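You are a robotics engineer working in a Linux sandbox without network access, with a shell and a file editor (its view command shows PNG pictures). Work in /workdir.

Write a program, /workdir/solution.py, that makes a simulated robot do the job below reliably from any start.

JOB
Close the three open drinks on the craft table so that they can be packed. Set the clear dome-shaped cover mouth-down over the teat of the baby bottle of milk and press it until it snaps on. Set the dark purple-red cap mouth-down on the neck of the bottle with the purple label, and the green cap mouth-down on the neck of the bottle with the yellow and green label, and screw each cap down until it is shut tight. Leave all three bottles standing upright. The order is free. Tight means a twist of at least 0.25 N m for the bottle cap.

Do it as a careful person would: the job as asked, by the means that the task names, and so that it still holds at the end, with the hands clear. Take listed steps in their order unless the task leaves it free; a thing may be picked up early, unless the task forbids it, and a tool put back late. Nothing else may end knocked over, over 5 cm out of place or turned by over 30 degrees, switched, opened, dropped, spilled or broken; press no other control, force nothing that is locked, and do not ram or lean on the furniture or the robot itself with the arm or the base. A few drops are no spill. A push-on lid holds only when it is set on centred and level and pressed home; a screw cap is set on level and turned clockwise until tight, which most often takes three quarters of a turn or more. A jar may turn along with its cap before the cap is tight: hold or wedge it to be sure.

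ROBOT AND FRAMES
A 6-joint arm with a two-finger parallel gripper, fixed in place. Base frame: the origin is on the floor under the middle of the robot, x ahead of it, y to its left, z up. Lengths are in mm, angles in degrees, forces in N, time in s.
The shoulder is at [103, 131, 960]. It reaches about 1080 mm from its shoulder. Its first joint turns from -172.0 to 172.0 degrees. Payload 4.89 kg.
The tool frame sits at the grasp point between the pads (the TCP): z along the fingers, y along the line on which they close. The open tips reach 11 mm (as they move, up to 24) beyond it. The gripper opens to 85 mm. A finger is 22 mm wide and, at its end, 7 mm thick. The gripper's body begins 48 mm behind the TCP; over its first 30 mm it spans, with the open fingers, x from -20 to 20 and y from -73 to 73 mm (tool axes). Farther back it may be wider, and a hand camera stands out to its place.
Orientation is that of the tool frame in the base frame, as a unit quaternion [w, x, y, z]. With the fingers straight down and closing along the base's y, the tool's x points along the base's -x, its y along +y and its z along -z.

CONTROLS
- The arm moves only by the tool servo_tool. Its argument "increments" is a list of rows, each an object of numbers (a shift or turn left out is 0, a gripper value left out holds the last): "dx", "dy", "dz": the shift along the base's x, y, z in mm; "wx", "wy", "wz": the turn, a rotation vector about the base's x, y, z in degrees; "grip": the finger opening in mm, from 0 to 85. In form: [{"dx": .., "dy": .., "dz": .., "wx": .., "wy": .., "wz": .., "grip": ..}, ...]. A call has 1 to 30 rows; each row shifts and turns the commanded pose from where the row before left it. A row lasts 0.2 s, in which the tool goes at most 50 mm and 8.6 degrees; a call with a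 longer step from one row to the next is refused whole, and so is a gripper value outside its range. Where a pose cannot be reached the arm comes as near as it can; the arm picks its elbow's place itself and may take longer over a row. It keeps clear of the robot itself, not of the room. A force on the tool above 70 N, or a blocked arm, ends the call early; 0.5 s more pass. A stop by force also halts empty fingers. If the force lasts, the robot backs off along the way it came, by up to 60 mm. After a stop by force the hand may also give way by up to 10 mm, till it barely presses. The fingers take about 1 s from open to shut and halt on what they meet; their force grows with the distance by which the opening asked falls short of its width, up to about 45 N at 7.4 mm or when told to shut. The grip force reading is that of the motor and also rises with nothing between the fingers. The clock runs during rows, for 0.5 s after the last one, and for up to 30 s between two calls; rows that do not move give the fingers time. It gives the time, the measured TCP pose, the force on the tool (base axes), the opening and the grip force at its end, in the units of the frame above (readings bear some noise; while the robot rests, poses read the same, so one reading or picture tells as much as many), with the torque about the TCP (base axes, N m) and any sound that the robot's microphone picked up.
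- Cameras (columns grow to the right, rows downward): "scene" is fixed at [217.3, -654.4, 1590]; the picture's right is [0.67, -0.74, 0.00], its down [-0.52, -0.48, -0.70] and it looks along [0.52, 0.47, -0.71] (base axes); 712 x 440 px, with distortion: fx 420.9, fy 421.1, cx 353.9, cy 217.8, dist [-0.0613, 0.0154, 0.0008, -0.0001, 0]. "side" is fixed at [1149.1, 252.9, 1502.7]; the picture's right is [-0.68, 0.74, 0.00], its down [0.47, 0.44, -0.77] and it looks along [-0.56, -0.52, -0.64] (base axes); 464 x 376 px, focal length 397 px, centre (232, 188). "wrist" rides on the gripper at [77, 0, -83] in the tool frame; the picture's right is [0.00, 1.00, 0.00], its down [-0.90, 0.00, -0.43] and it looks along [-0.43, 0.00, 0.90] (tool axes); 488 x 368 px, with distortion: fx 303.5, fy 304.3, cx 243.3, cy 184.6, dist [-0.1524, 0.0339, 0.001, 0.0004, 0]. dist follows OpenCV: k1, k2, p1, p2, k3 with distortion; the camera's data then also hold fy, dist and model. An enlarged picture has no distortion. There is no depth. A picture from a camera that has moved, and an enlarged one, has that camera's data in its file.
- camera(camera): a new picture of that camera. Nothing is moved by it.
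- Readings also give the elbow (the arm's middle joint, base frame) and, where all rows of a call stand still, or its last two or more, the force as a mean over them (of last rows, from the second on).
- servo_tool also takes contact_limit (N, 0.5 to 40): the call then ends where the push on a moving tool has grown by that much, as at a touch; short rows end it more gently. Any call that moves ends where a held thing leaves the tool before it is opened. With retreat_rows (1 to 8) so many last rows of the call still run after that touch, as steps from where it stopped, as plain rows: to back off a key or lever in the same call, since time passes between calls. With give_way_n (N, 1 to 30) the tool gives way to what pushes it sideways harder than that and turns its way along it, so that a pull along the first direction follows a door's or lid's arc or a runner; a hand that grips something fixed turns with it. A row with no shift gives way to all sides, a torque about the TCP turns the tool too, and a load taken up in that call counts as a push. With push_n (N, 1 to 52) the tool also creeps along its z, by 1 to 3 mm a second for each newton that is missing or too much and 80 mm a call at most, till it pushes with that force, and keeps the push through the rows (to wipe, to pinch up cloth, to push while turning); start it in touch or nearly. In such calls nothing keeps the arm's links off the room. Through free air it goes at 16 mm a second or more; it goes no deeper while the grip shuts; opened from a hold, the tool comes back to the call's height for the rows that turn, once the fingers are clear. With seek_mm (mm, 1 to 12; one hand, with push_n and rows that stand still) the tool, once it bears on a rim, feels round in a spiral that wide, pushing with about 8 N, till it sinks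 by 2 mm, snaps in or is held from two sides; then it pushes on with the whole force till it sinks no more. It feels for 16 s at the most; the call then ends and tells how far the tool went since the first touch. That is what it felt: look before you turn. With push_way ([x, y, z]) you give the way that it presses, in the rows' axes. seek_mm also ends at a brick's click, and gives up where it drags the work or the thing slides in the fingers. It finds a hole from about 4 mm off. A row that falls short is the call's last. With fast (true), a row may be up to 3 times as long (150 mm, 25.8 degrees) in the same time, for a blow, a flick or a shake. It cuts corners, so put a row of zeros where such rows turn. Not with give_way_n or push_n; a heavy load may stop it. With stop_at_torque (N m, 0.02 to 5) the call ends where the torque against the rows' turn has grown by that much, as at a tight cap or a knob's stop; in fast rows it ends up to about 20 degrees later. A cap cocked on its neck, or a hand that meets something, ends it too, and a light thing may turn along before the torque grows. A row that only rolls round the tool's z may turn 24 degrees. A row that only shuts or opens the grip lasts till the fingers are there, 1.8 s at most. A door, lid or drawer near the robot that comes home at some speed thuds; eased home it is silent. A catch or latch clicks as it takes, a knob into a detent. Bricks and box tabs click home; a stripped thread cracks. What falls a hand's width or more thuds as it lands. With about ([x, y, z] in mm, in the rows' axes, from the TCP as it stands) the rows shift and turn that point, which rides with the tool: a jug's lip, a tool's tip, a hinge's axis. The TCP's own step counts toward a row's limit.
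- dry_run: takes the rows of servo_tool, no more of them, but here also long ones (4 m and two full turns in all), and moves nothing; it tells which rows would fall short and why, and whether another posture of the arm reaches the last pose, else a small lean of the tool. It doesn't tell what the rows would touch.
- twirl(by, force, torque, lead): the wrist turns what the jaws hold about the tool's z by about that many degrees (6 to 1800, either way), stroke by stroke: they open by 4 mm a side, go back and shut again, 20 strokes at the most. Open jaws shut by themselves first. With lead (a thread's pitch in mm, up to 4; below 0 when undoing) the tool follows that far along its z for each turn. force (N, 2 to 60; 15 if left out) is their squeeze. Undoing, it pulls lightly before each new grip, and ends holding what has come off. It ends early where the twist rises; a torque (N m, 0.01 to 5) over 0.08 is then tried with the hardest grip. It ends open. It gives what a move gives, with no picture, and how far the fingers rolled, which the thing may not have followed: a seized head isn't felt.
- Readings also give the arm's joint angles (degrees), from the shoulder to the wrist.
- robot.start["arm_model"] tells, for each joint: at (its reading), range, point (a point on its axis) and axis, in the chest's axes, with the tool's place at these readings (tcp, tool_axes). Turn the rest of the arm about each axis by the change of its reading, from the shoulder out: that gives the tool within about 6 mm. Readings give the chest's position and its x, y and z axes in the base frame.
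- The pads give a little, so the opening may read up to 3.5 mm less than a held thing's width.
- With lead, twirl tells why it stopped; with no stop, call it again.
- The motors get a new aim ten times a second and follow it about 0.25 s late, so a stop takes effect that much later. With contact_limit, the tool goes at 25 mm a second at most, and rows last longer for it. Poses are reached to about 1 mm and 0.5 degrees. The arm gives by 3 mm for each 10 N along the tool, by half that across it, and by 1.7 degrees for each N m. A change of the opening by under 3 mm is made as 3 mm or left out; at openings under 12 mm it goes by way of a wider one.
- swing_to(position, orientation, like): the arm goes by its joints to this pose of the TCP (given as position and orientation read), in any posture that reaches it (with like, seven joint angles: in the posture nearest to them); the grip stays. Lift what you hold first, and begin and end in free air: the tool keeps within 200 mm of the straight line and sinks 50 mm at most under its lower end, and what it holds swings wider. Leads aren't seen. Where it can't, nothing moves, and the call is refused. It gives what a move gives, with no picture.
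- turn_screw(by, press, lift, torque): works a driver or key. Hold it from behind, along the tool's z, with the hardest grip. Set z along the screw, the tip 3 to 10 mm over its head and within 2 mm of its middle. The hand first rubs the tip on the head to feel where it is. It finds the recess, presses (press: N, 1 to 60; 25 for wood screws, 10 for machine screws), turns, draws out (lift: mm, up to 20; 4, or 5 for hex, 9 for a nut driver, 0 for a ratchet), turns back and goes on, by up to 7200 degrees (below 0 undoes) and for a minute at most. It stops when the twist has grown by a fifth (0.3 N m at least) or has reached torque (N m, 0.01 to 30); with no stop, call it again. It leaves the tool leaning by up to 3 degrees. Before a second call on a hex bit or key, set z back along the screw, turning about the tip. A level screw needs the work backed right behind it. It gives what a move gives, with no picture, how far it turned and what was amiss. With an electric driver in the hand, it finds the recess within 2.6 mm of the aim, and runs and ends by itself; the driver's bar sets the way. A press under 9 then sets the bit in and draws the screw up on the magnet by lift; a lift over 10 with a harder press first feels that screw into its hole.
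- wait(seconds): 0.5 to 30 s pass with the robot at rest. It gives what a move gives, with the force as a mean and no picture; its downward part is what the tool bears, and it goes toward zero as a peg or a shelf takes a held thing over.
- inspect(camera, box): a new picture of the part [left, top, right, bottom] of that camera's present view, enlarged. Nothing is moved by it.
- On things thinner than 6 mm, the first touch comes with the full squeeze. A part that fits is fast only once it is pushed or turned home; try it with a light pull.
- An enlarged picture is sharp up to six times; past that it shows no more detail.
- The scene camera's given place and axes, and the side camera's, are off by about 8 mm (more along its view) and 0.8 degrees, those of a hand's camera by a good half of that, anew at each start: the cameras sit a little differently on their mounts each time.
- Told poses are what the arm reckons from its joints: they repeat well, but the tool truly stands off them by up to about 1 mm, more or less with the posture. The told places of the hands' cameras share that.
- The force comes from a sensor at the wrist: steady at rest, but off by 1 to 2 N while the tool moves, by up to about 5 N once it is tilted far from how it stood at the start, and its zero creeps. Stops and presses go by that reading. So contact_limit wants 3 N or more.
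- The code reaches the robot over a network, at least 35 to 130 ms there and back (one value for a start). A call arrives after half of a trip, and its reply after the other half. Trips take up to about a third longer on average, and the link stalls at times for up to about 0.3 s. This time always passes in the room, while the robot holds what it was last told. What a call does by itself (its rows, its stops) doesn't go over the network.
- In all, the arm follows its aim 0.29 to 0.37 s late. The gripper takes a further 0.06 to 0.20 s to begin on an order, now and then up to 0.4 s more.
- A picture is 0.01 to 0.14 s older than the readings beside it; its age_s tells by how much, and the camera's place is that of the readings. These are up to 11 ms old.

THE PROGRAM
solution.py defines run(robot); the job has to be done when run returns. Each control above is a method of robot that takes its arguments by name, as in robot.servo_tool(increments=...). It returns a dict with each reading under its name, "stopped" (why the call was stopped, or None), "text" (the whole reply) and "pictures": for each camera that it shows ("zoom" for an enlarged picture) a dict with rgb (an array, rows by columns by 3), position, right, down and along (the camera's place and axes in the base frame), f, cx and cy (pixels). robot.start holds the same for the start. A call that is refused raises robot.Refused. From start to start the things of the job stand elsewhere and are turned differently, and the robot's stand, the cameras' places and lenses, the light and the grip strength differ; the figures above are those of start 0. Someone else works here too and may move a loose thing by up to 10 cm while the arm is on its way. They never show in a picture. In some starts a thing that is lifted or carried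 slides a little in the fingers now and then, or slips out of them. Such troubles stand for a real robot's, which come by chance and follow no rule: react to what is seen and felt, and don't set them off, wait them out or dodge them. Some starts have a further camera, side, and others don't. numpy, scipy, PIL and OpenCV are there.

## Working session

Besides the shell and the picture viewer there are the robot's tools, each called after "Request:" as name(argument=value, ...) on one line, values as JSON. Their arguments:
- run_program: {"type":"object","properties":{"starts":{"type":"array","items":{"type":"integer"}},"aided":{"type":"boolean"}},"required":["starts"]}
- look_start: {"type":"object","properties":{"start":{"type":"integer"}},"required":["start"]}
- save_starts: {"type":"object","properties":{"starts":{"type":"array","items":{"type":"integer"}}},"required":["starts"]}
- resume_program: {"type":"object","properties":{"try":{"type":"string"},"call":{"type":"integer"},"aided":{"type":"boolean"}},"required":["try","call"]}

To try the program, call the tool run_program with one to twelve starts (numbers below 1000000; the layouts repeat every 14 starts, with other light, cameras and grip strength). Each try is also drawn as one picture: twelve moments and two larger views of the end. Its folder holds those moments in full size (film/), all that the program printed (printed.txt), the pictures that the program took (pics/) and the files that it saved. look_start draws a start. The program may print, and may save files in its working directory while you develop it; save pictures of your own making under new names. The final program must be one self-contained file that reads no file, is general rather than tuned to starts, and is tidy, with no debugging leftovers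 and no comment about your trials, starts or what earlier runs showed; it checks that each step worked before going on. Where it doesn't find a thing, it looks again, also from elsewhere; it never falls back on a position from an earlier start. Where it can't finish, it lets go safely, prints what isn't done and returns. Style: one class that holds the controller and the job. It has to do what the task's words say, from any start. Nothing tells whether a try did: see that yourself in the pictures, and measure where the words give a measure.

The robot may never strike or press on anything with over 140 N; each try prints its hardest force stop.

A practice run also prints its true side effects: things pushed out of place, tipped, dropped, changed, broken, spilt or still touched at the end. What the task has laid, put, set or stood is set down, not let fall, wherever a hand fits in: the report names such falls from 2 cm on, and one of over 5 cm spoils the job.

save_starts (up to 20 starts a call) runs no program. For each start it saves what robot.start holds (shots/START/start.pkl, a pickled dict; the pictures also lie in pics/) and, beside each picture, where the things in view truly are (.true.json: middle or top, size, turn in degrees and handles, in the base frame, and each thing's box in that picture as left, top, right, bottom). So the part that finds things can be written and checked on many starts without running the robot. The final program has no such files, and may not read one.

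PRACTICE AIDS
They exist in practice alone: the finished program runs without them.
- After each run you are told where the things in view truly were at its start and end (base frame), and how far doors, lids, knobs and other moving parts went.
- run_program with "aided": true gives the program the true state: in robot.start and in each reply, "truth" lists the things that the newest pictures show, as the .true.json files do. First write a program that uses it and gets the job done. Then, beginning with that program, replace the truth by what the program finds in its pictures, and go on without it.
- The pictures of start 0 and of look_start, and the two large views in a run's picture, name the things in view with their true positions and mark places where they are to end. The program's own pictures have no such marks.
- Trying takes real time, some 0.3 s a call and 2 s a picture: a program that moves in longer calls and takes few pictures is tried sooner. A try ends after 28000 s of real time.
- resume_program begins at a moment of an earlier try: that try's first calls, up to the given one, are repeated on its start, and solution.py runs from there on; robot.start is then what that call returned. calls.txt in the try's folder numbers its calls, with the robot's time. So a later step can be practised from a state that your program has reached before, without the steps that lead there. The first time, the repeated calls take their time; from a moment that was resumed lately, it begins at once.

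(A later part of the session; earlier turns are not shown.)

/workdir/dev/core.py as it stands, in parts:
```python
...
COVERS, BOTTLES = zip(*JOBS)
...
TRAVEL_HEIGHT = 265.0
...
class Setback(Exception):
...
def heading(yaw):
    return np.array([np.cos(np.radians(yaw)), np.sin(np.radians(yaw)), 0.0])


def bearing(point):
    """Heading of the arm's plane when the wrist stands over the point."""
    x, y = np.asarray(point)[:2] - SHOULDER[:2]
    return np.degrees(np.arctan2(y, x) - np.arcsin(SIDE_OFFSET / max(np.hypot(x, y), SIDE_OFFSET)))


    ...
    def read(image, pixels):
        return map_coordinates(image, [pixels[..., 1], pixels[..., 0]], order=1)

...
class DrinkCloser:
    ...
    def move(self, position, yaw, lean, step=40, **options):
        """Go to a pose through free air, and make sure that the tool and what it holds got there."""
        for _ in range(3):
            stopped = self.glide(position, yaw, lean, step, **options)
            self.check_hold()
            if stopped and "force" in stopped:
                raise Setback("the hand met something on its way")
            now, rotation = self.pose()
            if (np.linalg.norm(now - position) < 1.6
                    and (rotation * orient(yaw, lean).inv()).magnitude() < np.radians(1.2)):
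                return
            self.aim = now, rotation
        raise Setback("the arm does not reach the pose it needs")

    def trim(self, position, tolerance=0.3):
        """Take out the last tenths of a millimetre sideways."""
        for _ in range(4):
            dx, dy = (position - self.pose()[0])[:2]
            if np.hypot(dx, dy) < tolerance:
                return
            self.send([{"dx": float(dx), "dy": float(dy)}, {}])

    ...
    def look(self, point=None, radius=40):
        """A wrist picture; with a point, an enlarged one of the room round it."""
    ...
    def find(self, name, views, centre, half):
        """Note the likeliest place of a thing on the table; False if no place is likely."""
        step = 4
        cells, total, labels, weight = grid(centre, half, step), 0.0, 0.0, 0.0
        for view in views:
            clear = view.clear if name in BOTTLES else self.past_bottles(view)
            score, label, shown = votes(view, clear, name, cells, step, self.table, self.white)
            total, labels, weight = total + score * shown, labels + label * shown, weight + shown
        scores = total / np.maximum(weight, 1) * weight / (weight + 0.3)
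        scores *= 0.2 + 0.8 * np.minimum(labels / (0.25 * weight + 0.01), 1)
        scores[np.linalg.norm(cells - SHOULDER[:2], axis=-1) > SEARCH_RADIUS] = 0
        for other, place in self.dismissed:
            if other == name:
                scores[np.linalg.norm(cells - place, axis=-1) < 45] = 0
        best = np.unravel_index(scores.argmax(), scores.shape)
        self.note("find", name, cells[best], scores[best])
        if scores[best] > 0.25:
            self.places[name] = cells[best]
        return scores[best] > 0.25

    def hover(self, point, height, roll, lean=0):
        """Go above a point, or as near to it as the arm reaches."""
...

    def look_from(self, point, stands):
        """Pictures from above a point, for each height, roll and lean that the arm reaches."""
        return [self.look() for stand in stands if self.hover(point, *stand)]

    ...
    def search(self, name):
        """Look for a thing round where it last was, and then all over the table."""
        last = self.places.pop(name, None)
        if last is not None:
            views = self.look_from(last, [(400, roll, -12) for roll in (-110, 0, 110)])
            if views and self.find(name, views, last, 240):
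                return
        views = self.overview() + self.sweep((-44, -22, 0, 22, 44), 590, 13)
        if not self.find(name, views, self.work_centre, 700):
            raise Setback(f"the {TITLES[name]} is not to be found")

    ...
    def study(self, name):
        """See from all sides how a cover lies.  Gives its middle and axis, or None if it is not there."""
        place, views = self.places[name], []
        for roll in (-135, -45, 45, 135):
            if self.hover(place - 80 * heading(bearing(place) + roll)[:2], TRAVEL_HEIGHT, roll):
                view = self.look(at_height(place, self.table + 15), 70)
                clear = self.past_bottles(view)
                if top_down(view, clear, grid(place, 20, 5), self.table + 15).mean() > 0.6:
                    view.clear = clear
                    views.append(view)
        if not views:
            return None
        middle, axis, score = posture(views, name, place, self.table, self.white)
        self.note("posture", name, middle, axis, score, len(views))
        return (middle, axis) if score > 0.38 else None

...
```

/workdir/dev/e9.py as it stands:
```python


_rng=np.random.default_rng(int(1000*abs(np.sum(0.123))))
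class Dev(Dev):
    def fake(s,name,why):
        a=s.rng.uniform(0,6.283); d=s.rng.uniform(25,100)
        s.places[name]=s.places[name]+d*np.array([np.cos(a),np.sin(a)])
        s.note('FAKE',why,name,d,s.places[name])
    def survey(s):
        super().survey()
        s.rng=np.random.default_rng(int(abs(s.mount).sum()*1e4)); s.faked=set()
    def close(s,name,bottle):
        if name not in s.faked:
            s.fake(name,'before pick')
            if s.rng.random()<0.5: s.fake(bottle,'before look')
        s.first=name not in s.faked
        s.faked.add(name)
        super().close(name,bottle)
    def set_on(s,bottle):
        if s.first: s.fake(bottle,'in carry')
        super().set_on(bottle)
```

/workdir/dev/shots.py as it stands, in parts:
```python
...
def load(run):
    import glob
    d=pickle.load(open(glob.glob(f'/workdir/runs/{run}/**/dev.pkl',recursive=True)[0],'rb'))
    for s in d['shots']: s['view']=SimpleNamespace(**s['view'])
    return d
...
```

```bash
cd /workdir && cat > dev/ev.py <<'E'
import sys,re,glob,pickle,numpy as np
for d in sorted(glob.glob(f'/workdir/runs/{sys.argv[1]}_*')):
    sh=pickle.load(open(d+'/dev.pkl','rb'))['shots']
    tr={}
    for s in sh:
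        for t in s['truth'] or []:
            tr.setdefault(t['name'],set()).add(tuple(np.round(t['centre'][:2],-0)))
    key={'baby':'teat ring','cherry':'cherry','cola':'cola','dome':'teat cover','red':'bottle cap','green':'bottle cap'}
    out=[]
    for m in re.finditer(r'find (\w+) \[(.*?), (.*?)\] (\S+)',open(d+'/log.txt').read()):
        n=m[1]; p=np.array([float(m[2]),float(m[3])])
        c=[q for k,v in tr.items() if key[n] in k for q in v]
        e=min(np.linalg.norm(p-q) for q in c) if c else -1
        out.append(f"{float(m[4]):.2f}/{e:3.0f}")
    print(d[-8:],' | '.join(' '.join(out[i:i+6]) for i in range(0,len(out),6)))
E
python dev/ev.py 034
```

```text
start126 0.58/ 13 0.39/  5 0.46/ 13 0.46/  6 0.95/  1 0.67/  1 | 0.75/  5 0.53/  6 0.49/  6 0.47/  6 0.91/  1 0.78/  1 | 0.83/  7 0.56/  6 0.47/  7 0.47/  6 0.92/  1 0.78/  1
start128 0.65/  9 0.61/  5 0.30/108 0.93/  4 0.96/  1 0.02/133 | 0.68/  8 0.63/  3 0.46/  8 0.93/  3 0.93/  1 0.85/  1 | 0.71/  5 0.66/  5 0.45/  6 0.91/  3 0.88/  1 0.81/  1
_start15 0.82/  1 0.61/  5 0.57/  3 0.78/  5 0.79/  3 0.57/  4 | 0.82/  1 0.62/  3 0.58/  3 0.79/  5 0.85/  2 0.66/  0 | 0.81/  1 0.65/  3 0.59/  3 0.78/  5 0.89/  2 0.72/  0
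_start28 0.61/ 12 0.39/  3 0.45/ 17 0.53/  4 0.94/  2 0.72/  1 | 0.71/  4 0.54/  5 0.47/  6 0.57/  5 0.93/  3 0.81/  3 | 0.72/  4 0.56/  5 0.45/  6 0.59/  5 0.93/  3 0.83/  3
_start31 0.70/  5 0.53/  6 0.57/ 11 0.48/ 17 0.82/  1 0.72/  4 | 0.77/  5 0.56/  1 0.53/  5 0.85/  8 0.77/  1 0.72/  4 | 0.75/  5 0.60/  5 0.53/  2 0.87/  8 0.82/  1 0.78/  4
_start33 0.53/  6 0.64/  4 0.56/ 11 0.77/  4 0.93/  2 0.87/  3 | 0.70/  4 0.65/  8 0.56/  5 0.92/  6 0.93/  2 0.88/  1 | 0.71/  4 0.66/  6 0.53/  6 0.93/  6 0.91/  2 0.86/  1
_start36 0.75/  6 0.54/ 10 0.43/  8 0.87/  5 0.94/  3 0.80/  1 | 0.74/  5 0.52/  1 0.45/  7 0.92/  4 0.90/  2 0.79/  1 | 0.71/  5 0.55/  3 0.47/  3 0.92/  4 0.87/  2 0.83/  1
_start43 0.73/  6 0.59/  1 0.56/  5 0.90/  7 0.91/  3 0.74/  1 | 0.74/  6 0.59/  1 0.56/  5 0.91/  6 0.90/  2 0.74/  2 | 0.76/  4 0.62/  1 0.57/  4 0.92/  6 0.89/  2 0.79/  2
_start48 0.67/  6 0.67/  3 0.53/  9 0.62/  3 0.94/  1 0.73/  2 | 0.71/  3 0.67/  3 0.56/  7 0.64/  3 0.94/  2 0.82/  3 | 0.70/  6 0.69/  3 0.58/  6 0.66/  3 0.92/  2 0.84/  3
_start53 0.67/  2 0.56/  4 0.39/  7 0.91/  5 0.95/  2 0.83/  2 | 0.69/  3 0.57/  3 0.53/  1 0.90/  4 0.97/  2 0.90/  1 | 0.72/  1 0.61/  3 0.54/  7 0.86/  4 0.95/  2 0.90/  1
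_start59 0.69/  1 0.54/  6 0.50/ 10 0.31/500 0.85/  2 0.70/  1 | 0.71/  0 0.55/  5 0.51/  4 0.86/  6 0.80/  4 0.70/  2 | 0.71/  4 0.58/  2 0.51/  5 0.88/  6 0.79/  2 0.76/  2
_start60 0.80/ 10 0.52/  2 0.52/ 20 0.45/  6 0.82/  1 0.71/  2 | 0.76/  4 0.61/  3 0.58/  4 0.44/  4 0.84/  1 0.74/  2 | 0.77/  3 0.68/  4 0.59/  4 0.42/  4 0.89/  1 0.79/  2
```

```bash
cd /workdir && sed -i 's/^_rng=.*$//; s/    def fake(s,name,why):/    def fake(s,name,why):\n        if name not in s.places: return/' dev/e9.py && cat dev/core.py dev/tail.py dev/e9.py > solution.py
```

```text
(no output)
```

Request:
run_program(starts=[126,127,128,130,131,132,133,134,135,136,137,140])

```text
start 126: the program ran to its end; ended at 1122 s after 642 calls; force stops 0; side effects: none; picture: runs/035_start126/film.png
truly, at the start (base frame, mm): teat ring middle [955.0, -64.0, 898.0], turned -115.0 degrees; cherry soda bottle middle [856.0, -280.0, 856.0], turned 19.0 degrees; cola bottle middle [693.0, -490.0, 856.0], turned 36.0 degrees; bottle cap middle [658.0, -304.0, 758.0], turned -45.0 degrees
truly, at the end (base frame, mm): teat ring middle [956.0, -64.0, 898.0], turned -115.0 degrees; cherry soda bottle middle [853.0, -279.0, 856.0], turned -53.0 degrees; cola bottle middle [693.0, -492.0, 856.0], turned -7.0 degrees; bottle cap middle [693.0, -492.0, 956.0], turned -16.0 degrees; bottle cap middle [853.0, -279.0, 957.0], turned -158.0 degrees; frosted water bottle middle [899.0, -839.0, 861.0], turned -23.0 degrees
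truly, parts that move: sunglasses right arm turns from 0 (shut) to 76 (open) degrees: -0 at the start, -0 to -0 on the way, -0 at the end
Setback: the purple-red cap no longer sits right in the fingers.
The purple-red cap is tight: 0.34 N m.
Setback: the green cap slipped out of the fingers.
The green cap is tight: 0.38 N m.
RESULT ['dome', 'green', 'red'] 1122.3

start 127: the program ran to its end; ended at 942 s after 550 calls; force stops 0; side effects: none; picture: runs/035_start127/film.png
truly, at the start (base frame, mm): teat ring middle [816.0, -34.0, 898.0], turned -170.0 degrees; cherry soda bottle middle [517.0, -378.0, 856.0], turned -128.0 degrees; cola bottle middle [668.0, -334.0, 856.0], turned -146.0 degrees
truly, at the end (base frame, mm): teat ring middle [816.0, -34.0, 898.0], turned -170.0 degrees; cherry soda bottle middle [516.0, -378.0, 856.0], turned 179.0 degrees; cola bottle middle [668.0, -333.0, 856.0], turned 165.0 degrees; bottle cap middle [668.0, -333.0, 956.0], turned 167.0 degrees; bottle cap middle [516.0, -378.0, 957.0], turned -134.0 degrees; teat cover middle [816.0, -34.0, 916.0], turned 85.0 degrees; baby bottle middle [816.0, -34.0, 817.0], turned -170.0 degrees
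truly, parts that move: sunglasses right arm turns from 0 (shut) to 76 (open) degrees: -0 at the start, -0 to -0 on the way, -0 at the end
The purple-red cap is tight: 0.33 N m.
The green cap is tight: 0.34 N m.
RESULT ['dome', 'green', 'red'] 941.7

start 128: the program ran to its end; ended at 864 s after 501 calls; force stops 0; side effects: none; picture: runs/035_start128/film.png
truly, at the start (base frame, mm): teat ring middle [836.0, -236.0, 898.0], turned -66.0 degrees; cherry soda bottle middle [605.0, -424.0, 856.0], turned 133.0 degrees; cola bottle middle [375.0, -420.0, 856.0], turned -139.0 degrees; teat cover middle [764.0, -127.0, 769.0], turned -45.0 degrees; bottle cap middle [622.0, -269.0, 758.0], turned -45.0 degrees; baby bottle middle [836.0, -236.0, 817.0], turned -66.0 degrees
truly, at the end (base frame, mm): teat ring middle [836.0, -234.0, 898.0], turned -66.0 degrees; cherry soda bottle middle [605.0, -424.0, 856.0], turned 65.0 degrees; cola bottle middle [373.0, -421.0, 856.0], turned -149.0 degrees; bottle cap middle [373.0, -421.0, 956.0], turned 132.0 degrees; bottle cap middle [605.0, -424.0, 957.0], turned 91.0 degrees
The purple-red cap is tight: 0.37 N m.
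The green cap is tight: 0.36 N m.
RESULT ['dome', 'green', 'red'] 863.7

start 130: the program ran to its end; ended at 816 s after 473 calls; force stops 0; side effects: none; picture: runs/035_start130/film.png
truly, at the start (base frame, mm): teat ring middle [812.0, -8.0, 898.0], turned 161.0 degrees; cherry soda bottle middle [658.0, -278.0, 856.0], turned 10.0 degrees; cola bottle middle [636.0, -494.0, 856.0], turned -96.0 degrees; bottle cap middle [410.0, -410.0, 758.0], turned -45.0 degrees; bottle cap middle [552.0, -268.0, 758.0], turned -45.0 degrees
truly, at the end (base frame, mm): teat ring middle [812.0, -8.0, 898.0], turned 161.0 degrees; cherry soda bottle middle [659.0, -277.0, 856.0], turned -94.0 degrees; cola bottle middle [636.0, -493.0, 856.0], turned -109.0 degrees; bottle cap middle [636.0, -493.0, 956.0], turned 164.0 degrees; bottle cap middle [659.0, -277.0, 957.0], turned 74.0 degrees; flip-spout lid middle [795.0, -793.0, 971.0], turned -23.0 degrees; flip spout middle [791.0, -824.0, 1002.0], turned to 108.0 degrees (shut 0.0, open 108.0); frosted water bottle middle [793.0, -804.0, 861.0], turned -23.0 degrees
truly, parts that move: flip spout turns from 0 (shut) to 108 (open) degrees: 108 at the start, 108 to 108 on the way, 108 at the end; sunglasses right arm turns from 0 (shut) to 76 (open) degrees: -0 at the start, -0 to -0 on the way, -0 at the end; speckled pencil box lid turns from 0 (shut) to 115 (open) degrees: -0 at the start, -0 to -0 on the way, -0 at the end
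The purple-red cap is tight: 0.38 N m.
The green cap is tight: 0.37 N m.
RESULT ['dome', 'green', 'red'] 815.4

start 131: the program ran to its end; ended at 999 s after 568 calls; force stops 0; side effects: none; picture: runs/035_start131/film.png
truly, at the start (base frame, mm): teat ring middle [759.0, -14.0, 898.0], turned -174.0 degrees; cherry soda bottle middle [697.0, -144.0, 856.0], turned -4.0 degrees; cola bottle middle [806.0, -418.0, 856.0], turned -62.0 degrees
truly, at the end (base frame, mm): teat ring middle [760.0, -14.0, 898.0], turned -174.0 degrees; cherry soda bottle middle [694.0, -141.0, 856.0], turned -60.0 degrees; cola bottle middle [806.0, -416.0, 856.0], turned -78.0 degrees; bottle cap middle [806.0, -416.0, 956.0], turned 160.0 degrees; bottle cap middle [694.0, -141.0, 957.0], turned 20.0 degrees; flip-spout lid middle [901.0, -757.0, 971.0], turned -23.0 degrees; flip spout middle [897.0, -788.0, 1002.0], turned to 108.0 degrees (shut 0.0, open 108.0); teat cover middle [760.0, -14.0, 916.0], turned 85.0 degrees; frosted water bottle middle [899.0, -768.0, 861.0], turned -23.0 degrees
truly, parts that move: flip spout turns from 0 (shut) to 108 (open) degrees: 108 at the start, 108 to 108 on the way, 108 at the end; speckled pencil box lid turns from 0 (shut) to 115 (open) degrees: -0 at the start, -0 to -0 on the way, -0 at the end
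Setback: the purple-red cap no longer sits right in the fingers.
The purple-red cap is tight: 0.34 N m.
The green cap is tight: 0.34 N m.
RESULT ['dome', 'green', 'red'] 998.9

start 132: the program ran to its end; ended at 881 s after 514 calls; force stops 0; side effects: none; picture: runs/035_start132/film.png
truly, at the start (base frame, mm): teat ring middle [943.0, -59.0, 898.0], turned 127.0 degrees; cherry soda bottle middle [688.0, -214.0, 856.0], turned -178.0 degrees; cola bottle middle [615.0, -460.0, 856.0], turned 152.0 degrees; teat cover middle [799.0, -163.0, 769.0], turned -45.0 degrees; bottle cap middle [658.0, -304.0, 758.0], turned -45.0 degrees
truly, at the end (base frame, mm): teat ring middle [945.0, -58.0, 898.0], turned 127.0 degrees; cherry soda bottle middle [687.0, -213.0, 856.0], turned 125.0 degrees; cola bottle middle [615.0, -460.0, 856.0], turned 125.0 degrees; bottle cap middle [615.0, -460.0, 956.0], turned 140.0 degrees; bottle cap middle [687.0, -213.0, 957.0], turned 153.0 degrees
truly, parts that move: sunglasses right arm turns from 0 (shut) to 76 (open) degrees: -0 at the start, -0 to -0 on the way, -0 at the end
The purple-red cap is tight: 0.34 N m.
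The green cap is tight: 0.34 N m.
RESULT ['dome', 'green', 'red'] 881.3

start 133: the program ran to its end; ended at 1048 s after 623 calls; force stops 0; side effects: none; picture: runs/035_start133/film.png
truly, at the start (base frame, mm): teat ring middle [926.0, -142.0, 898.0], turned 18.0 degrees; cherry soda bottle middle [687.0, -288.0, 856.0], turned -136.0 degrees; cola bottle middle [449.0, -506.0, 856.0], turned 46.0 degrees; teat cover middle [764.0, -127.0, 769.0], turned -45.0 degrees; bottle cap middle [622.0, -268.0, 758.0], turned -45.0 degrees
truly, at the end (base frame, mm): teat ring middle [927.0, -142.0, 898.0], turned 18.0 degrees; cherry soda bottle middle [683.0, -285.0, 856.0], turned 121.0 degrees; cola bottle middle [448.0, -507.0, 856.0], turned -5.0 degrees; bottle cap middle [448.0, -507.0, 956.0], turned 105.0 degrees; bottle cap middle [683.0, -285.0, 957.0], turned -41.0 degrees
truly, parts that move: sunglasses right arm turns from 0 (shut) to 76 (open) degrees: -0 at the start, -0 to -0 on the way, -0 at the end
Setback: the hand met something on its way.
Setback: the purple-red cap no longer sits right in the fingers.
The purple-red cap is tight: 0.35 N m.
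The green cap is tight: 0.35 N m.
RESULT ['dome', 'green', 'red'] 1048.3

start 134: the program ran to its end; ended at 1525 s after 815 calls; force stops 0; side effects: none; picture: runs/035_start134/film.png
truly, at the start (base frame, mm): teat ring middle [828.0, -287.0, 898.0], turned -52.0 degrees; cherry soda bottle middle [777.0, -409.0, 856.0], turned 81.0 degrees; cola bottle middle [609.0, -433.0, 856.0], turned 47.0 degrees; bottle cap middle [481.0, -410.0, 758.0], turned -45.0 degrees
truly, at the end (base frame, mm): teat ring middle [828.0, -288.0, 898.0], turned -52.0 degrees; cherry soda bottle middle [777.0, -410.0, 856.0], turned 22.0 degrees; cola bottle middle [609.0, -432.0, 856.0], turned 26.0 degrees; bottle cap middle [609.0, -432.0, 956.0], turned 39.0 degrees; bottle cap middle [777.0, -410.0, 957.0], turned -155.0 degrees; teat cover middle [828.0, -288.0, 916.0], turned 68.0 degrees; baby bottle middle [828.0, -288.0, 817.0], turned -52.0 degrees
truly, parts that move: flip spout turns from 0 (shut) to 108 (open) degrees: 108 at the start, 108 to 108 on the way, 108 at the end
Setback: the purple-red cap no longer sits right in the fingers.
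The purple-red cap is tight: 0.38 N m.
Setback: the green cap no longer sits right in the fingers.
Setback: the green cap slipped out of the fingers.
Setback: the green cap slipped out of the fingers.
Setback: the green cap no longer sits right in the fingers.
The green cap is tight: 0.35 N m.
RESULT ['dome', 'green', 'red'] 1524.6

start 135: the program ran to its end; ended at 809 s after 483 calls; force stops 0; side effects: none; picture: runs/035_start135/film.png
truly, at the start (base frame, mm): teat ring middle [709.0, -350.0, 898.0], turned -149.0 degrees; cherry soda bottle middle [653.0, -250.0, 856.0], turned 174.0 degrees; cola bottle middle [502.0, -498.0, 856.0], turned -135.0 degrees
truly, at the end (base frame, mm): teat ring middle [709.0, -350.0, 898.0], turned -149.0 degrees; cherry soda bottle middle [652.0, -248.0, 856.0], turned 110.0 degrees; cola bottle middle [503.0, -497.0, 856.0], turned 179.0 degrees; bottle cap middle [503.0, -497.0, 956.0], turned 114.0 degrees; teat cover middle [709.0, -350.0, 916.0], turned 47.0 degrees; bottle cap middle [652.0, -248.0, 957.0], turned 82.0 degrees; baby bottle middle [709.0, -350.0, 817.0], turned -149.0 degrees
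The purple-red cap is tight: 0.34 N m.
The green cap is tight: 0.35 N m.
RESULT ['dome', 'green', 'red'] 808.6

start 136: the program ran to its end; ended at 869 s after 510 calls; force stops 0; side effects: none; picture: runs/035_start136/film.png
truly, at the start (base frame, mm): teat ring middle [868.0, -288.0, 898.0], turned -124.0 degrees; cherry soda bottle middle [685.0, -495.0, 856.0], turned -143.0 degrees; cola bottle middle [570.0, -621.0, 856.0], turned -24.0 degrees
truly, at the end (base frame, mm): teat ring middle [868.0, -288.0, 898.0], turned -124.0 degrees; cherry soda bottle middle [683.0, -496.0, 856.0], turned 156.0 degrees; cola bottle middle [568.0, -620.0, 856.0], turned -41.0 degrees; bottle cap middle [568.0, -620.0, 956.0], turned 143.0 degrees; bottle cap middle [683.0, -496.0, 957.0], turned 100.0 degrees; flip-spout lid middle [865.0, -793.0, 971.0], turned -23.0 degrees; flip spout middle [862.0, -824.0, 1002.0], turned to 108.0 degrees (shut 0.0, open 108.0); speckled pencil box lid middle [721.0, -864.0, 773.0], turned to -0.0 degrees (shut 0.0, open 115.0); frosted water bottle middle [864.0, -804.0, 861.0], turned -23.0 degrees; speckled pencil box middle [723.0, -864.0, 761.0], turned -83.0 degrees; yarn bundle middle [794.0, -839.0, 766.0], turned -65.0 degrees
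truly, parts that move: flip spout turns from 0 (shut) to 108 (open) degrees: 108 at the start, 108 to 108 on the way, 108 at the end; speckled pencil box lid turns from 0 (shut) to 115 (open) degrees: -0 at the start, -0 to -0 on the way, -0 at the end
The purple-red cap is tight: 0.39 N m.
The green cap is tight: 0.40 N m.
RESULT ['dome', 'green', 'red'] 869.0

start 137: the program ran to its end; ended at 816 s after 457 calls; force stops 0; side effects: none; picture: runs/035_start137/film.png
truly, at the start (base frame, mm): teat ring middle [733.0, -202.0, 898.0], turned -113.0 degrees; cherry soda bottle middle [511.0, -273.0, 856.0], turned -18.0 degrees; cola bottle middle [527.0, -498.0, 856.0], turned 0.0 degrees
truly, at the end (base frame, mm): teat ring middle [733.0, -202.0, 898.0], turned -113.0 degrees; cherry soda bottle middle [507.0, -273.0, 856.0], turned -71.0 degrees; cola bottle middle [527.0, -496.0, 856.0], turned -10.0 degrees; bottle cap middle [527.0, -496.0, 956.0], turned 123.0 degrees; bottle cap middle [507.0, -273.0, 957.0], turned 113.0 degrees; teat cover middle [733.0, -202.0, 916.0], turned 114.0 degrees; baby bottle middle [733.0, -202.0, 817.0], turned -113.0 degrees
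The purple-red cap is tight: 0.35 N m.
The green cap is tight: 0.37 N m.
RESULT ['dome', 'green', 'red'] 816.0

start 140: the program ran to its end; ended at 935 s after 546 calls; force stops 0; side effects: none; picture: runs/035_start140/film.png
truly, at the start (base frame, mm): teat ring middle [955.0, -64.0, 898.0], turned -115.0 degrees; cherry soda bottle middle [856.0, -280.0, 856.0], turned 19.0 degrees; cola bottle middle [693.0, -490.0, 856.0], turned 36.0 degrees; bottle cap middle [516.0, -445.0, 758.0], turned -45.0 degrees
truly, at the end (base frame, mm): teat ring middle [956.0, -64.0, 898.0], turned -115.0 degrees; cherry soda bottle middle [855.0, -280.0, 856.0], turned -6.0 degrees; cola bottle middle [692.0, -488.0, 856.0], turned -11.0 degrees; bottle cap middle [692.0, -488.0, 956.0], turned 125.0 degrees; bottle cap middle [855.0, -280.0, 957.0], turned 157.0 degrees; flip-spout lid middle [901.0, -828.0, 971.0], turned -23.0 degrees; flip spout middle [898.0, -859.0, 1002.0], turned to 108.0 degrees (shut 0.0, open 108.0)
truly, parts that move: sunglasses right arm turns from 0 (shut) to 76 (open) degrees: -0 at the start, -0 to -0 on the way, -0 at the end; flip spout turns from 0 (shut) to 108 (open) degrees: 108 at the start, 108 to 108 on the way, 108 at the end
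The purple-red cap is tight: 0.34 N m.
The green cap is tight: 0.32 N m.
RESULT ['dome', 'green', 'red'] 934.8
```

```bash
cd /workdir && grep -v " turn \| regrip\| top " runs/035_start133/log.txt | cut -c1-170 | grep -B8 -A12 "met something"; echo; grep -v " turn \| regrip\| top \|measure c" runs/035_start134/log.txt | cut -c1-190 | grep -A70 "purple-red cap is tight"
```

```text
[166 c91 #37] measure dome [764.05, -126.23, 750.39] 1.0
[172 c95 #38] measure dome [763.89, -126.01, 750.39] 0.84
[179 c101 #38] take dome 35.6 34.9 [1.92, 0.0, 27.42] 8.0
[182 c102 #38] FAKE in carry baby 66.76 [891.84, -198.25]
[186 c105 #39] measure baby [889.3, -217.92, 750.39] 0.16
[212 c118 #42] find baby [923.84, -146.25] 0.75
[221 c123 #43] measure baby [926.47, -140.56, 750.39] 0.91
[223 c125 #44] held dome [6.19, 0.0, 0.33] 0.47 [1.92, 0.0, 27.42]
Setback: the hand met something on its way.
[256 c138 #45] measure baby [926.51, -141.01, 750.39] 0.99
[270 c145 #48] find dome [769.48, -123.08] 0.88
[276 c148 #49] measure baby [926.38, -141.07, 750.39] 1.0
[280 c151 #50] measure cherry [688.17, -287.68, 750.39] 0.97
[296 c160 #54] posture dome [768.48, -125.08, 769.89] [0.0, 0.0, 1.0] 0.73 4
[296 c160 #54] stance dome {'position': [766.24, -124.23, 778.4], 'yaw': -20.75, 'lean': 8, 'gap': 54.42, 'merit': 10.8}
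[302 c162 #55] measure dome [767.76, -125.5, 750.39] 1.0
[314 c167 #56] measure dome [768.21, -125.79, 750.39] 1.0
[319 c170 #57] measure dome [768.14, -125.61, 750.39] 0.92
[322 c172 #57] take dome 35.6 33.1 [1.28, -0.0, 27.91] 8.0
[329 c176 #58] measure baby [926.46, -140.96, 750.39] 1.0
[330 c178 #59] held dome [0.66, 0.0, -0.86] 0.65 [1.28, -0.0, 27.91]

The purple-red cap is tight: 0.38 N m.
[696 c388 #94] FAKE before pick green 93.38 [442.59, -496.23]
[696 c388 #94] FAKE before look cola 69.75 [619.77, -502.71]
[714 c398 #98] find cola [607.77, -438.71] 0.62
[720 c402 #100] stance green {'position': [442.59, -496.23, 777.35], 'yaw': -64.72, 'lean': 0, 'gap': 52.8, 'merit': 14.0}
[723 c404 #101] measure green [442.59, -496.23, 750.17] 0.0
[735 c410 #104] find green [482.59, -412.23] 0.86
[757 c421 #109] posture green [480.59, -411.23, 758.57] [0.0, 0.0, 1.0] 0.78 4
[757 c421 #109] stance green {'position': [480.59, -411.23, 777.35], 'yaw': -57.52, 'lean': 0, 'gap': 42.2, 'merit': 14.0}
[762 c423 #110] measure green [480.62, -411.23, 750.17] 0.84
[775 c428 #111] measure green [480.54, -410.59, 750.17] 1.0
[779 c431 #112] measure green [480.6, -410.56, 750.17] 0.98
[782 c433 #112] take green 31.5 25.3 [-0.1, -0.0, 26.93] 0.0
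[785 c434 #112] FAKE in carry cola 42.68 [643.05, -408.6]
[810 c444 #116] find cola [795.05, -320.6] 0.34
[832 c455 #120] find cola [775.05, -416.6] 0.15
[880 c489 #137] find cola [603.28, -438.36] 0.53
[889 c493 #139] held green [-2.39, 0.0, 1.16] 0.23 [-0.1, -0.0, 26.93]
Setback: the green cap no longer sits right in the fingers.
[903 c495 #139] EVENT None stopped in row 20: the held thing left the tool; the command [768.4, -126.4, 825.8] 0.0
Setback: the green cap slipped out of the fingers.
[926 c506 #143] find green [792.28, -101.85] 0.36
[934 c510 #144] measure baby [827.87, -288.65, 750.17] 1.0
[952 c520 #148] posture green [792.28, -101.85, 758.57] [-0.0, -0.0, -1.0] 0.77 4
[952 c520 #148] turn_over {'position': [800.31, -93.82, 776.11], 'yaw': -135.0, 'lean': 40, 'end_lean': -56, 'merit': -86.0}
[978 c527 #148] take green 30.8 24.5 [2.12, -0.0, 20.74] 40.0
[1015 c540 #151] find green [771.17, -135.48] 0.62
[1024 c544 #152] measure baby [828.16, -288.47, 750.17] 0.95
[1043 c555 #157] posture green [772.17, -135.48, 765.77] [1.0, -0.0, -0.0] 0.77 4
[1043 c555 #157] turn_over {'position': [779.36, -135.48, 781.92], 'yaw': 180.0, 'lean': 24, 'end_lean': -56, 'merit': -5.6}
[1068 c561 #157] take green 31.1 25.4 [0.43, 0.0, 17.01] 24.0
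[1105 c574 #160] find green [766.81, -126.84] 0.86
[1111 c577 #161] measure baby [828.29, -288.44, 750.17] 0.96
[1129 c586 #165] posture green [768.81, -127.84, 758.57] [0.0, 0.0, 1.0] 0.77 4
[1129 c586 #165] stance green {'position': [768.81, -127.84, 777.35], 'yaw': -20.95, 'lean': 0, 'gap': 52.8, 'merit': 14.0}
[1134 c588 #166] measure green [768.16, -127.37, 750.17] 0.86
[1147 c593 #167] measure green [768.35, -127.17, 750.17] 1.0
[1151 c596 #168] measure green [768.2, -126.99, 750.17] 1.0
[1155 c599 #168] take green 31.1 24.9 [-0.2, 0.0, 27.63] 0.0
[1160 c601 #168] EVENT thud stopped in row 9: the held thing left the tool; the commande [694.3, -270.8, 1027.5] 0.0
Setback: the green cap slipped out of the fingers.
[1179 c611 #172] find green [606.18, -278.25] 0.9
[1186 c614 #173] measure baby [828.38, -288.79, 750.17] 0.93
[1209 c628 #179] posture green [606.18, -278.25, 758.57] [0.0, 0.0, 1.0] 0.78 4
[1209 c628 #179] stance green {'position': [606.18, -278.25, 777.35], 'yaw': -39.62, 'lean': 0, 'gap': 52.8, 'merit': 14.0}
[1214 c630 #180] measure green [605.73, -277.92, 750.17] 0.83
[1228 c636 #181] measure green [605.76, -277.75, 750.17] 1.0
[1233 c639 #182] measure green [605.9, -277.44, 750.17] 0.99
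[1235 c641 #182] take green 31.5 25.0 [0.44, -0.0, 26.93] 0.0
[1245 c646 #184] held green [0.54, -0.0, -8.05] 1.0 [0.44, -0.0, 26.93]
Setback: the green cap no longer sits right in the fingers.
[1295 c664 #188] find green [767.82, -126.55] 0.89
[1301 c667 #189] measure baby [828.14, -288.52, 750.17] 0.96
[1319 c676 #193] posture green [767.82, -125.55, 758.57] [0.0, 0.0, 1.0] 0.77 4
[1319 c676 #193] stance green {'position': [767.82, -125.55, 777.35], 'yaw': -20.8, 'lean': 0, 'gap': 52.8, 'merit': 14.0}
[1324 c678 #194] measure green [768.03, -125.42, 750.17] 0.9
[1337 c683 #195] measure green [768.36, -125.24, 750.17] 1.0
[1341 c686 #196] measure green [768.23, -125.26, 750.17] 0.94
[1349 c692 #196] take green 31.1 25.0 [0.31, -0.0, 27.33] 0.0
[1358 c697 #198] held green [0.4, -0.0, -0.43] 1.0 [0.31, -0.0, 27.33]
[1369 c703 #198] peck green [-0.5, 0.03, -0.5] True
[1392 c722 #200] take green 31.5 24.8 [-0.16, 0.0, 27.53] 0.0
[1443 c753 #202] take green 31.1 24.7 [0.01, -0.0, 27.2] 0.0
The green cap is tight: 0.35 N m.
[1517 c809 #205] measure baby [828.31, -288.43, 750.17] 0.93
```

```bash
cd /workdir && sed -n 125,131p runs/035_start133/calls.log | cut -c1-280; python - <<'E'
import pickle,cv2,numpy as np
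ims=[]
for s,i in ((133,44),(133,59),(134,139),(134,184)):
    d=pickle.load(open(f'runs/035_start{s}/dev.pkl','rb'))
    im=d['shots'][i]['view']['rgb']
    ims.append(cv2.resize(im,(560,420)))
cv2.imwrite('dev/v.png',np.vstack([np.hstack(ims[:2]),np.hstack(ims[2:])])[...,::-1])
E
grep "take dome\|held dome\|peck dome\|EVENT snap" runs/035_start133/log.txt | cut -c1-150;  grep "measure cola\|find cola" runs/035_start134/log.txt | tail -14 | cut -c1-150
```

```text
125 inspect 0 {}  {'camera': 'wrist', 'box': [82, 119, 411, 368]} -> None None None None None None   
126 servo_tool 16 {'dx': 3.77, 'dy': 4.83, 'dz': -52.76}  {'contact_limit': 4} -> 226.6 [928.7, -139.0, 938.5] [0.1, 0.3, 0.9] [-0.1, 0.04, 0.05] 39.6 36.7 [-0.34, -0.25, 5.88]  stopped in row 16: the force on the tool changed by as much as was ask
127 servo_tool 6 {'dz': 76.89, 'wx': 0.05, 'wy': 0.07}  {} -> 228.5 [928.2, -138.7, 1015.1] [0.3, 0.5, -0.2] [-0.1, 0.03, 0.03] 39.6 36.6 [0.12, 0.65, 0.24]  
128 servo_tool 12 {'dx': -163.71, 'dy': 14.18, 'wx': -0.06, 'wy': 0.23, 'wz': -72.99}  {} -> 231.5 [764.7, -124.9, 1015.1] [0.5, 0.3, 0.3] [-0.04, 0.06, 0.01] 39.6 37.3 [0.07, 0.28, 0.56]  
129 servo_tool 21 {'dz': -189.21}  {'contact_limit': 8} -> 240.1 [764.3, -124.5, 825.3] [0.5, 0.0, 0.1] [-0.01, 0.07, 0.02] 39.6 36.5 [0.48, 0.23, 0.16]  
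130 servo_tool 25 {'dz': -56.0}  {'contact_limit': 3} -> 244.6 [764.7, -124.8, 783.4] [0.1, 0.1, 0.3] [-0.02, -0.01, 0.04] 39.6 37.1   stopped in row 20: the force on the tool changed by as much as was ask
131 servo_tool 1 {} [62.0] {} -> 245.8 [764.7, -124.8, 783.4] [-0.1, 0.3, 0.2] [-0.05, -0.02, 0.04] 62.8 0.0 [-0.05, 0.18, 0.33]  
[179 c101 #38] take dome 35.6 34.9 [1.92, 0.0, 27.42] 8.0
[223 c125 #44] held dome [6.19, 0.0, 0.33] 0.47 [1.92, 0.0, 27.42]
[322 c172 #57] take dome 35.6 33.1 [1.28, -0.0, 27.91] 8.0
[330 c178 #59] held dome [0.66, 0.0, -0.86] 0.65 [1.28, -0.0, 27.91]
[344 c188 #59] peck dome [-0.11, 0.57, 3.5] True
[344 c189 #60] held dome [3.08, -0.0, -1.11] 0.56 [1.28, 0.0, 27.91]
[346 c190 #60] EVENT snap None [923.2, -140.3, 928.0] 40.0
[740 c413 #105] measure cola [608.6, -433.78, 750.17] 0.97
[791 c436 #113] measure cola [639.12, -428.44, 750.17] 0.21
[810 c444 #116] find cola [795.05, -320.6] 0.34
[816 c446 #117] measure cola [797.37, -327.34, 750.17] 0.27
[832 c455 #120] find cola [775.05, -416.6] 0.15
[880 c489 #137] find cola [603.28, -438.36] 0.53
[888 c491 #138] measure cola [608.87, -433.95, 750.17] 0.91
[914 c500 #140] measure cola [608.53, -434.04, 750.17] 1.0
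[1167 c605 #169] measure cola [608.75, -433.69, 750.17] 0.99
[1192 c619 #175] measure cola [608.61, -433.98, 750.17] 1.0
[1244 c644 #183] measure cola [609.1, -433.6, 750.17] 0.98
[1283 c658 #185] measure cola [608.62, -433.97, 750.17] 0.96
[1356 c695 #197] measure cola [608.94, -433.53, 750.17] 0.87
[1525 c815 #207] measure cola [609.02, -433.0, 948.17] 1.0
```

View /workdir/dev/v.png

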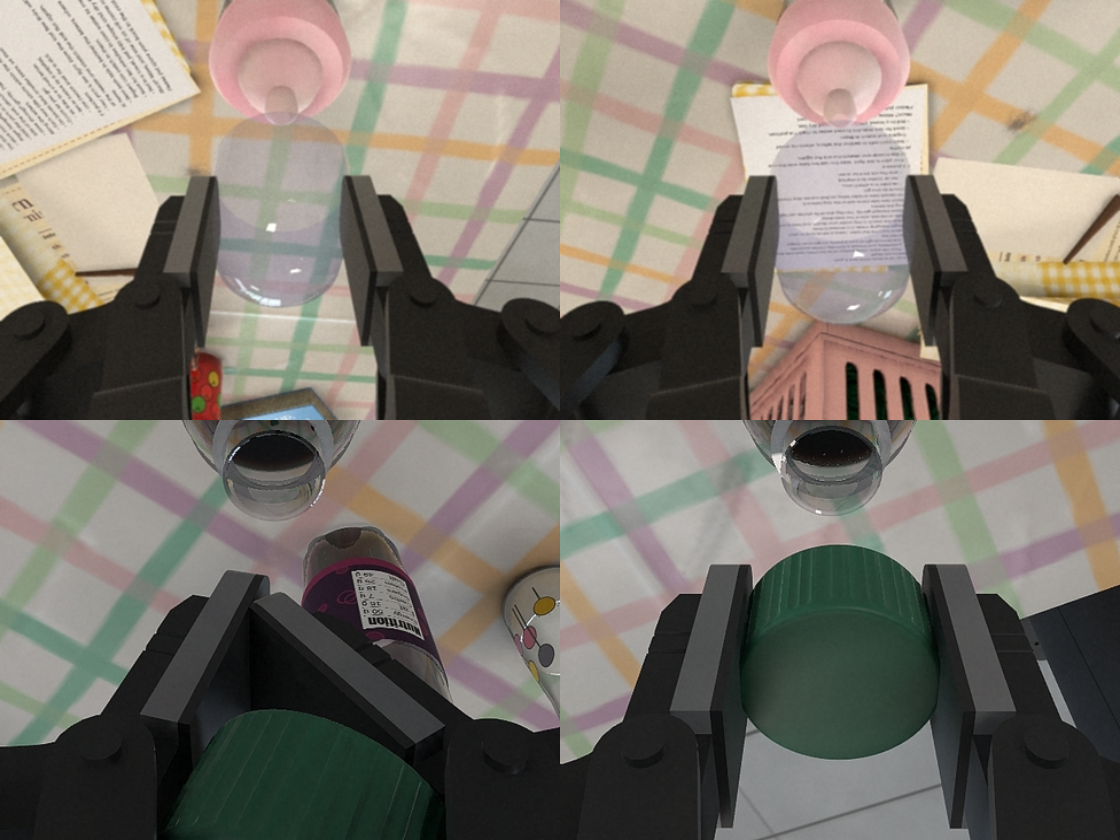

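```bash
cd /workdir && cat > dev/fk.py <<'E'
import sys,re,glob,numpy as np
for d in sorted(glob.glob(f'/workdir/runs/{sys.argv[1]}_*')):
    L=open(d+'/log.txt').read().splitlines(); out=[]
    for i,l in enumerate(L):
        m=re.search(r'FAKE (before pick|before look|in carry) (\w+) (\S+)',l)
        if not m: continue
        sc=[]
        for k in L[i+1:]:
            f=re.search(r'find %s \[.*\] (\S+)'%m[2],k)
            if f: sc.append(f[1])
            q=re.search(r'measure %s \[.*\] (\S+)'%m[2],k)
            if q and float(q[1])>.6: break
        out.append(f"{m[2]}{'*' if 'carry' in m[1] else ''}{float(m[3]):.0f}:{','.join(sc)}")
    print(d[-3:],*out)
E
python dev/fk.py 035
```

```text
126 dome30:0.27 baby*70:0.73 red33:0.91 cherry*54:0.2,0.47 green68:0.85 cola*49:0.49
127 dome78:0.85 baby38:0.71 baby*43:0.75 red90:0.86 cherry*43:0.22,0.61 green86:0.89 cola*33:0.43
128 dome79:0.83 baby42:0.68 baby*94:0.67 red39:0.9 cherry*42:0.3 green97:0.85 cola31:0.25 cola*38:0.33
130 dome61:0.88 baby*54:0.59 red31:0.91 cherry82:0.64 cherry*68:0.57 green75:0.86 cola*66:0.61
131 dome79:0.3 baby*83:0.78 red91:0.91 cherry*97:0.25,0.67 green81:0.81 cola43:0.67 cola*77:0.69
132 dome75:0.88 baby*54:0.55 red81:0.89 cherry31:0.24,0.68 cherry*93:0.63 green38:0.86 cola*50:0.56
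133 dome91:0.86 baby*67:0.75 red45:0.88 cherry36:0.14,0.68 cherry*38:0.21,0.7 green79:0.8 cola*68:0.57
134 dome71:0.86 baby38:0.69 baby*94:0.58 red98:0.88 cherry57:0.7 cherry*38:0.58 green93:0.86 cola70:0.62 cola*43:0.34,0.15,0.53
135 dome51:0.84 baby*58:0.67 red40:0.9 cherry*74:0.6 green75:0.86 cola*70:0.57
136 dome28:0.86 baby53:0.69 baby*27:0.59 red48:0.89 cherry*67:0.34 green96:0.82 cola97:0.44 cola*50:0.44
137 dome92:0.86 baby53:0.74 baby*92:0.79 red54:0.88 cherry55:0.28 cherry*49:0.26 green96:0.88 cola*55:0.24,0.59
140 dome41:0.83 baby63:0.79 baby*46:0.67 red94:0.86 cherry*33:0.16,0.57 green68:0.81 cola43:0.47 cola*98:0.45
```

```bash
cd /workdir && python - <<'E'
p='dev/core.py'; s=open(p).read()
def rep(a,b):
    global s
    assert s.count(a)==1,(s.count(a),a)
    s=s.replace(a,b)
rep('''            views = self.look_from(last, [(400, roll, -12) for roll in (-110, 0, 110)])
''','''            views = [self.look() for roll in (-110, 0, 110) if self.face(last, 120, 400, roll)]
''')
rep('''    def look_from(self, point, stands):''','''    def face(self, place, distance, height, roll):
        """Stand back from a place, with the wrist camera turned toward it."""
        return self.hover(place - distance * heading(bearing(place) + roll)[:2], height, roll)

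    def look_from(self, point, stands):''')
rep('''            if self.hover(place - 80 * heading(bearing(place) + roll)[:2], TRAVEL_HEIGHT, roll):
''','''            if self.face(place, 80, TRAVEL_HEIGHT, roll):
''')
rep('''        for other, place in self.dismissed:
            if other == name:
                scores[np.linalg.norm(cells - place, axis=-1) < 45] = 0
''','''        barred = [place for other, place in self.dismissed if other == name]
        if name in BOTTLES:
            barred += [place for other, place in self.places.items() if other in BOTTLES]
        for place in barred:
            scores[np.linalg.norm(cells - place, axis=-1) < 45] = 0
''')
rep("                for _ in range(3):\n                    if name not in self.done","                for _ in range(4):\n                    if name not in self.done")
open(p,'w').write(s)
E
grep -n "self.find(" dev/core.py; cat dev/core.py dev/tail.py dev/e9.py > solution.py
```

```text
752:            self.find(name, views, self.work_centre, 700)
775:            if views and self.find(name, views, last, 240):
778:        if not self.find(name, views, self.work_centre, 700):
```

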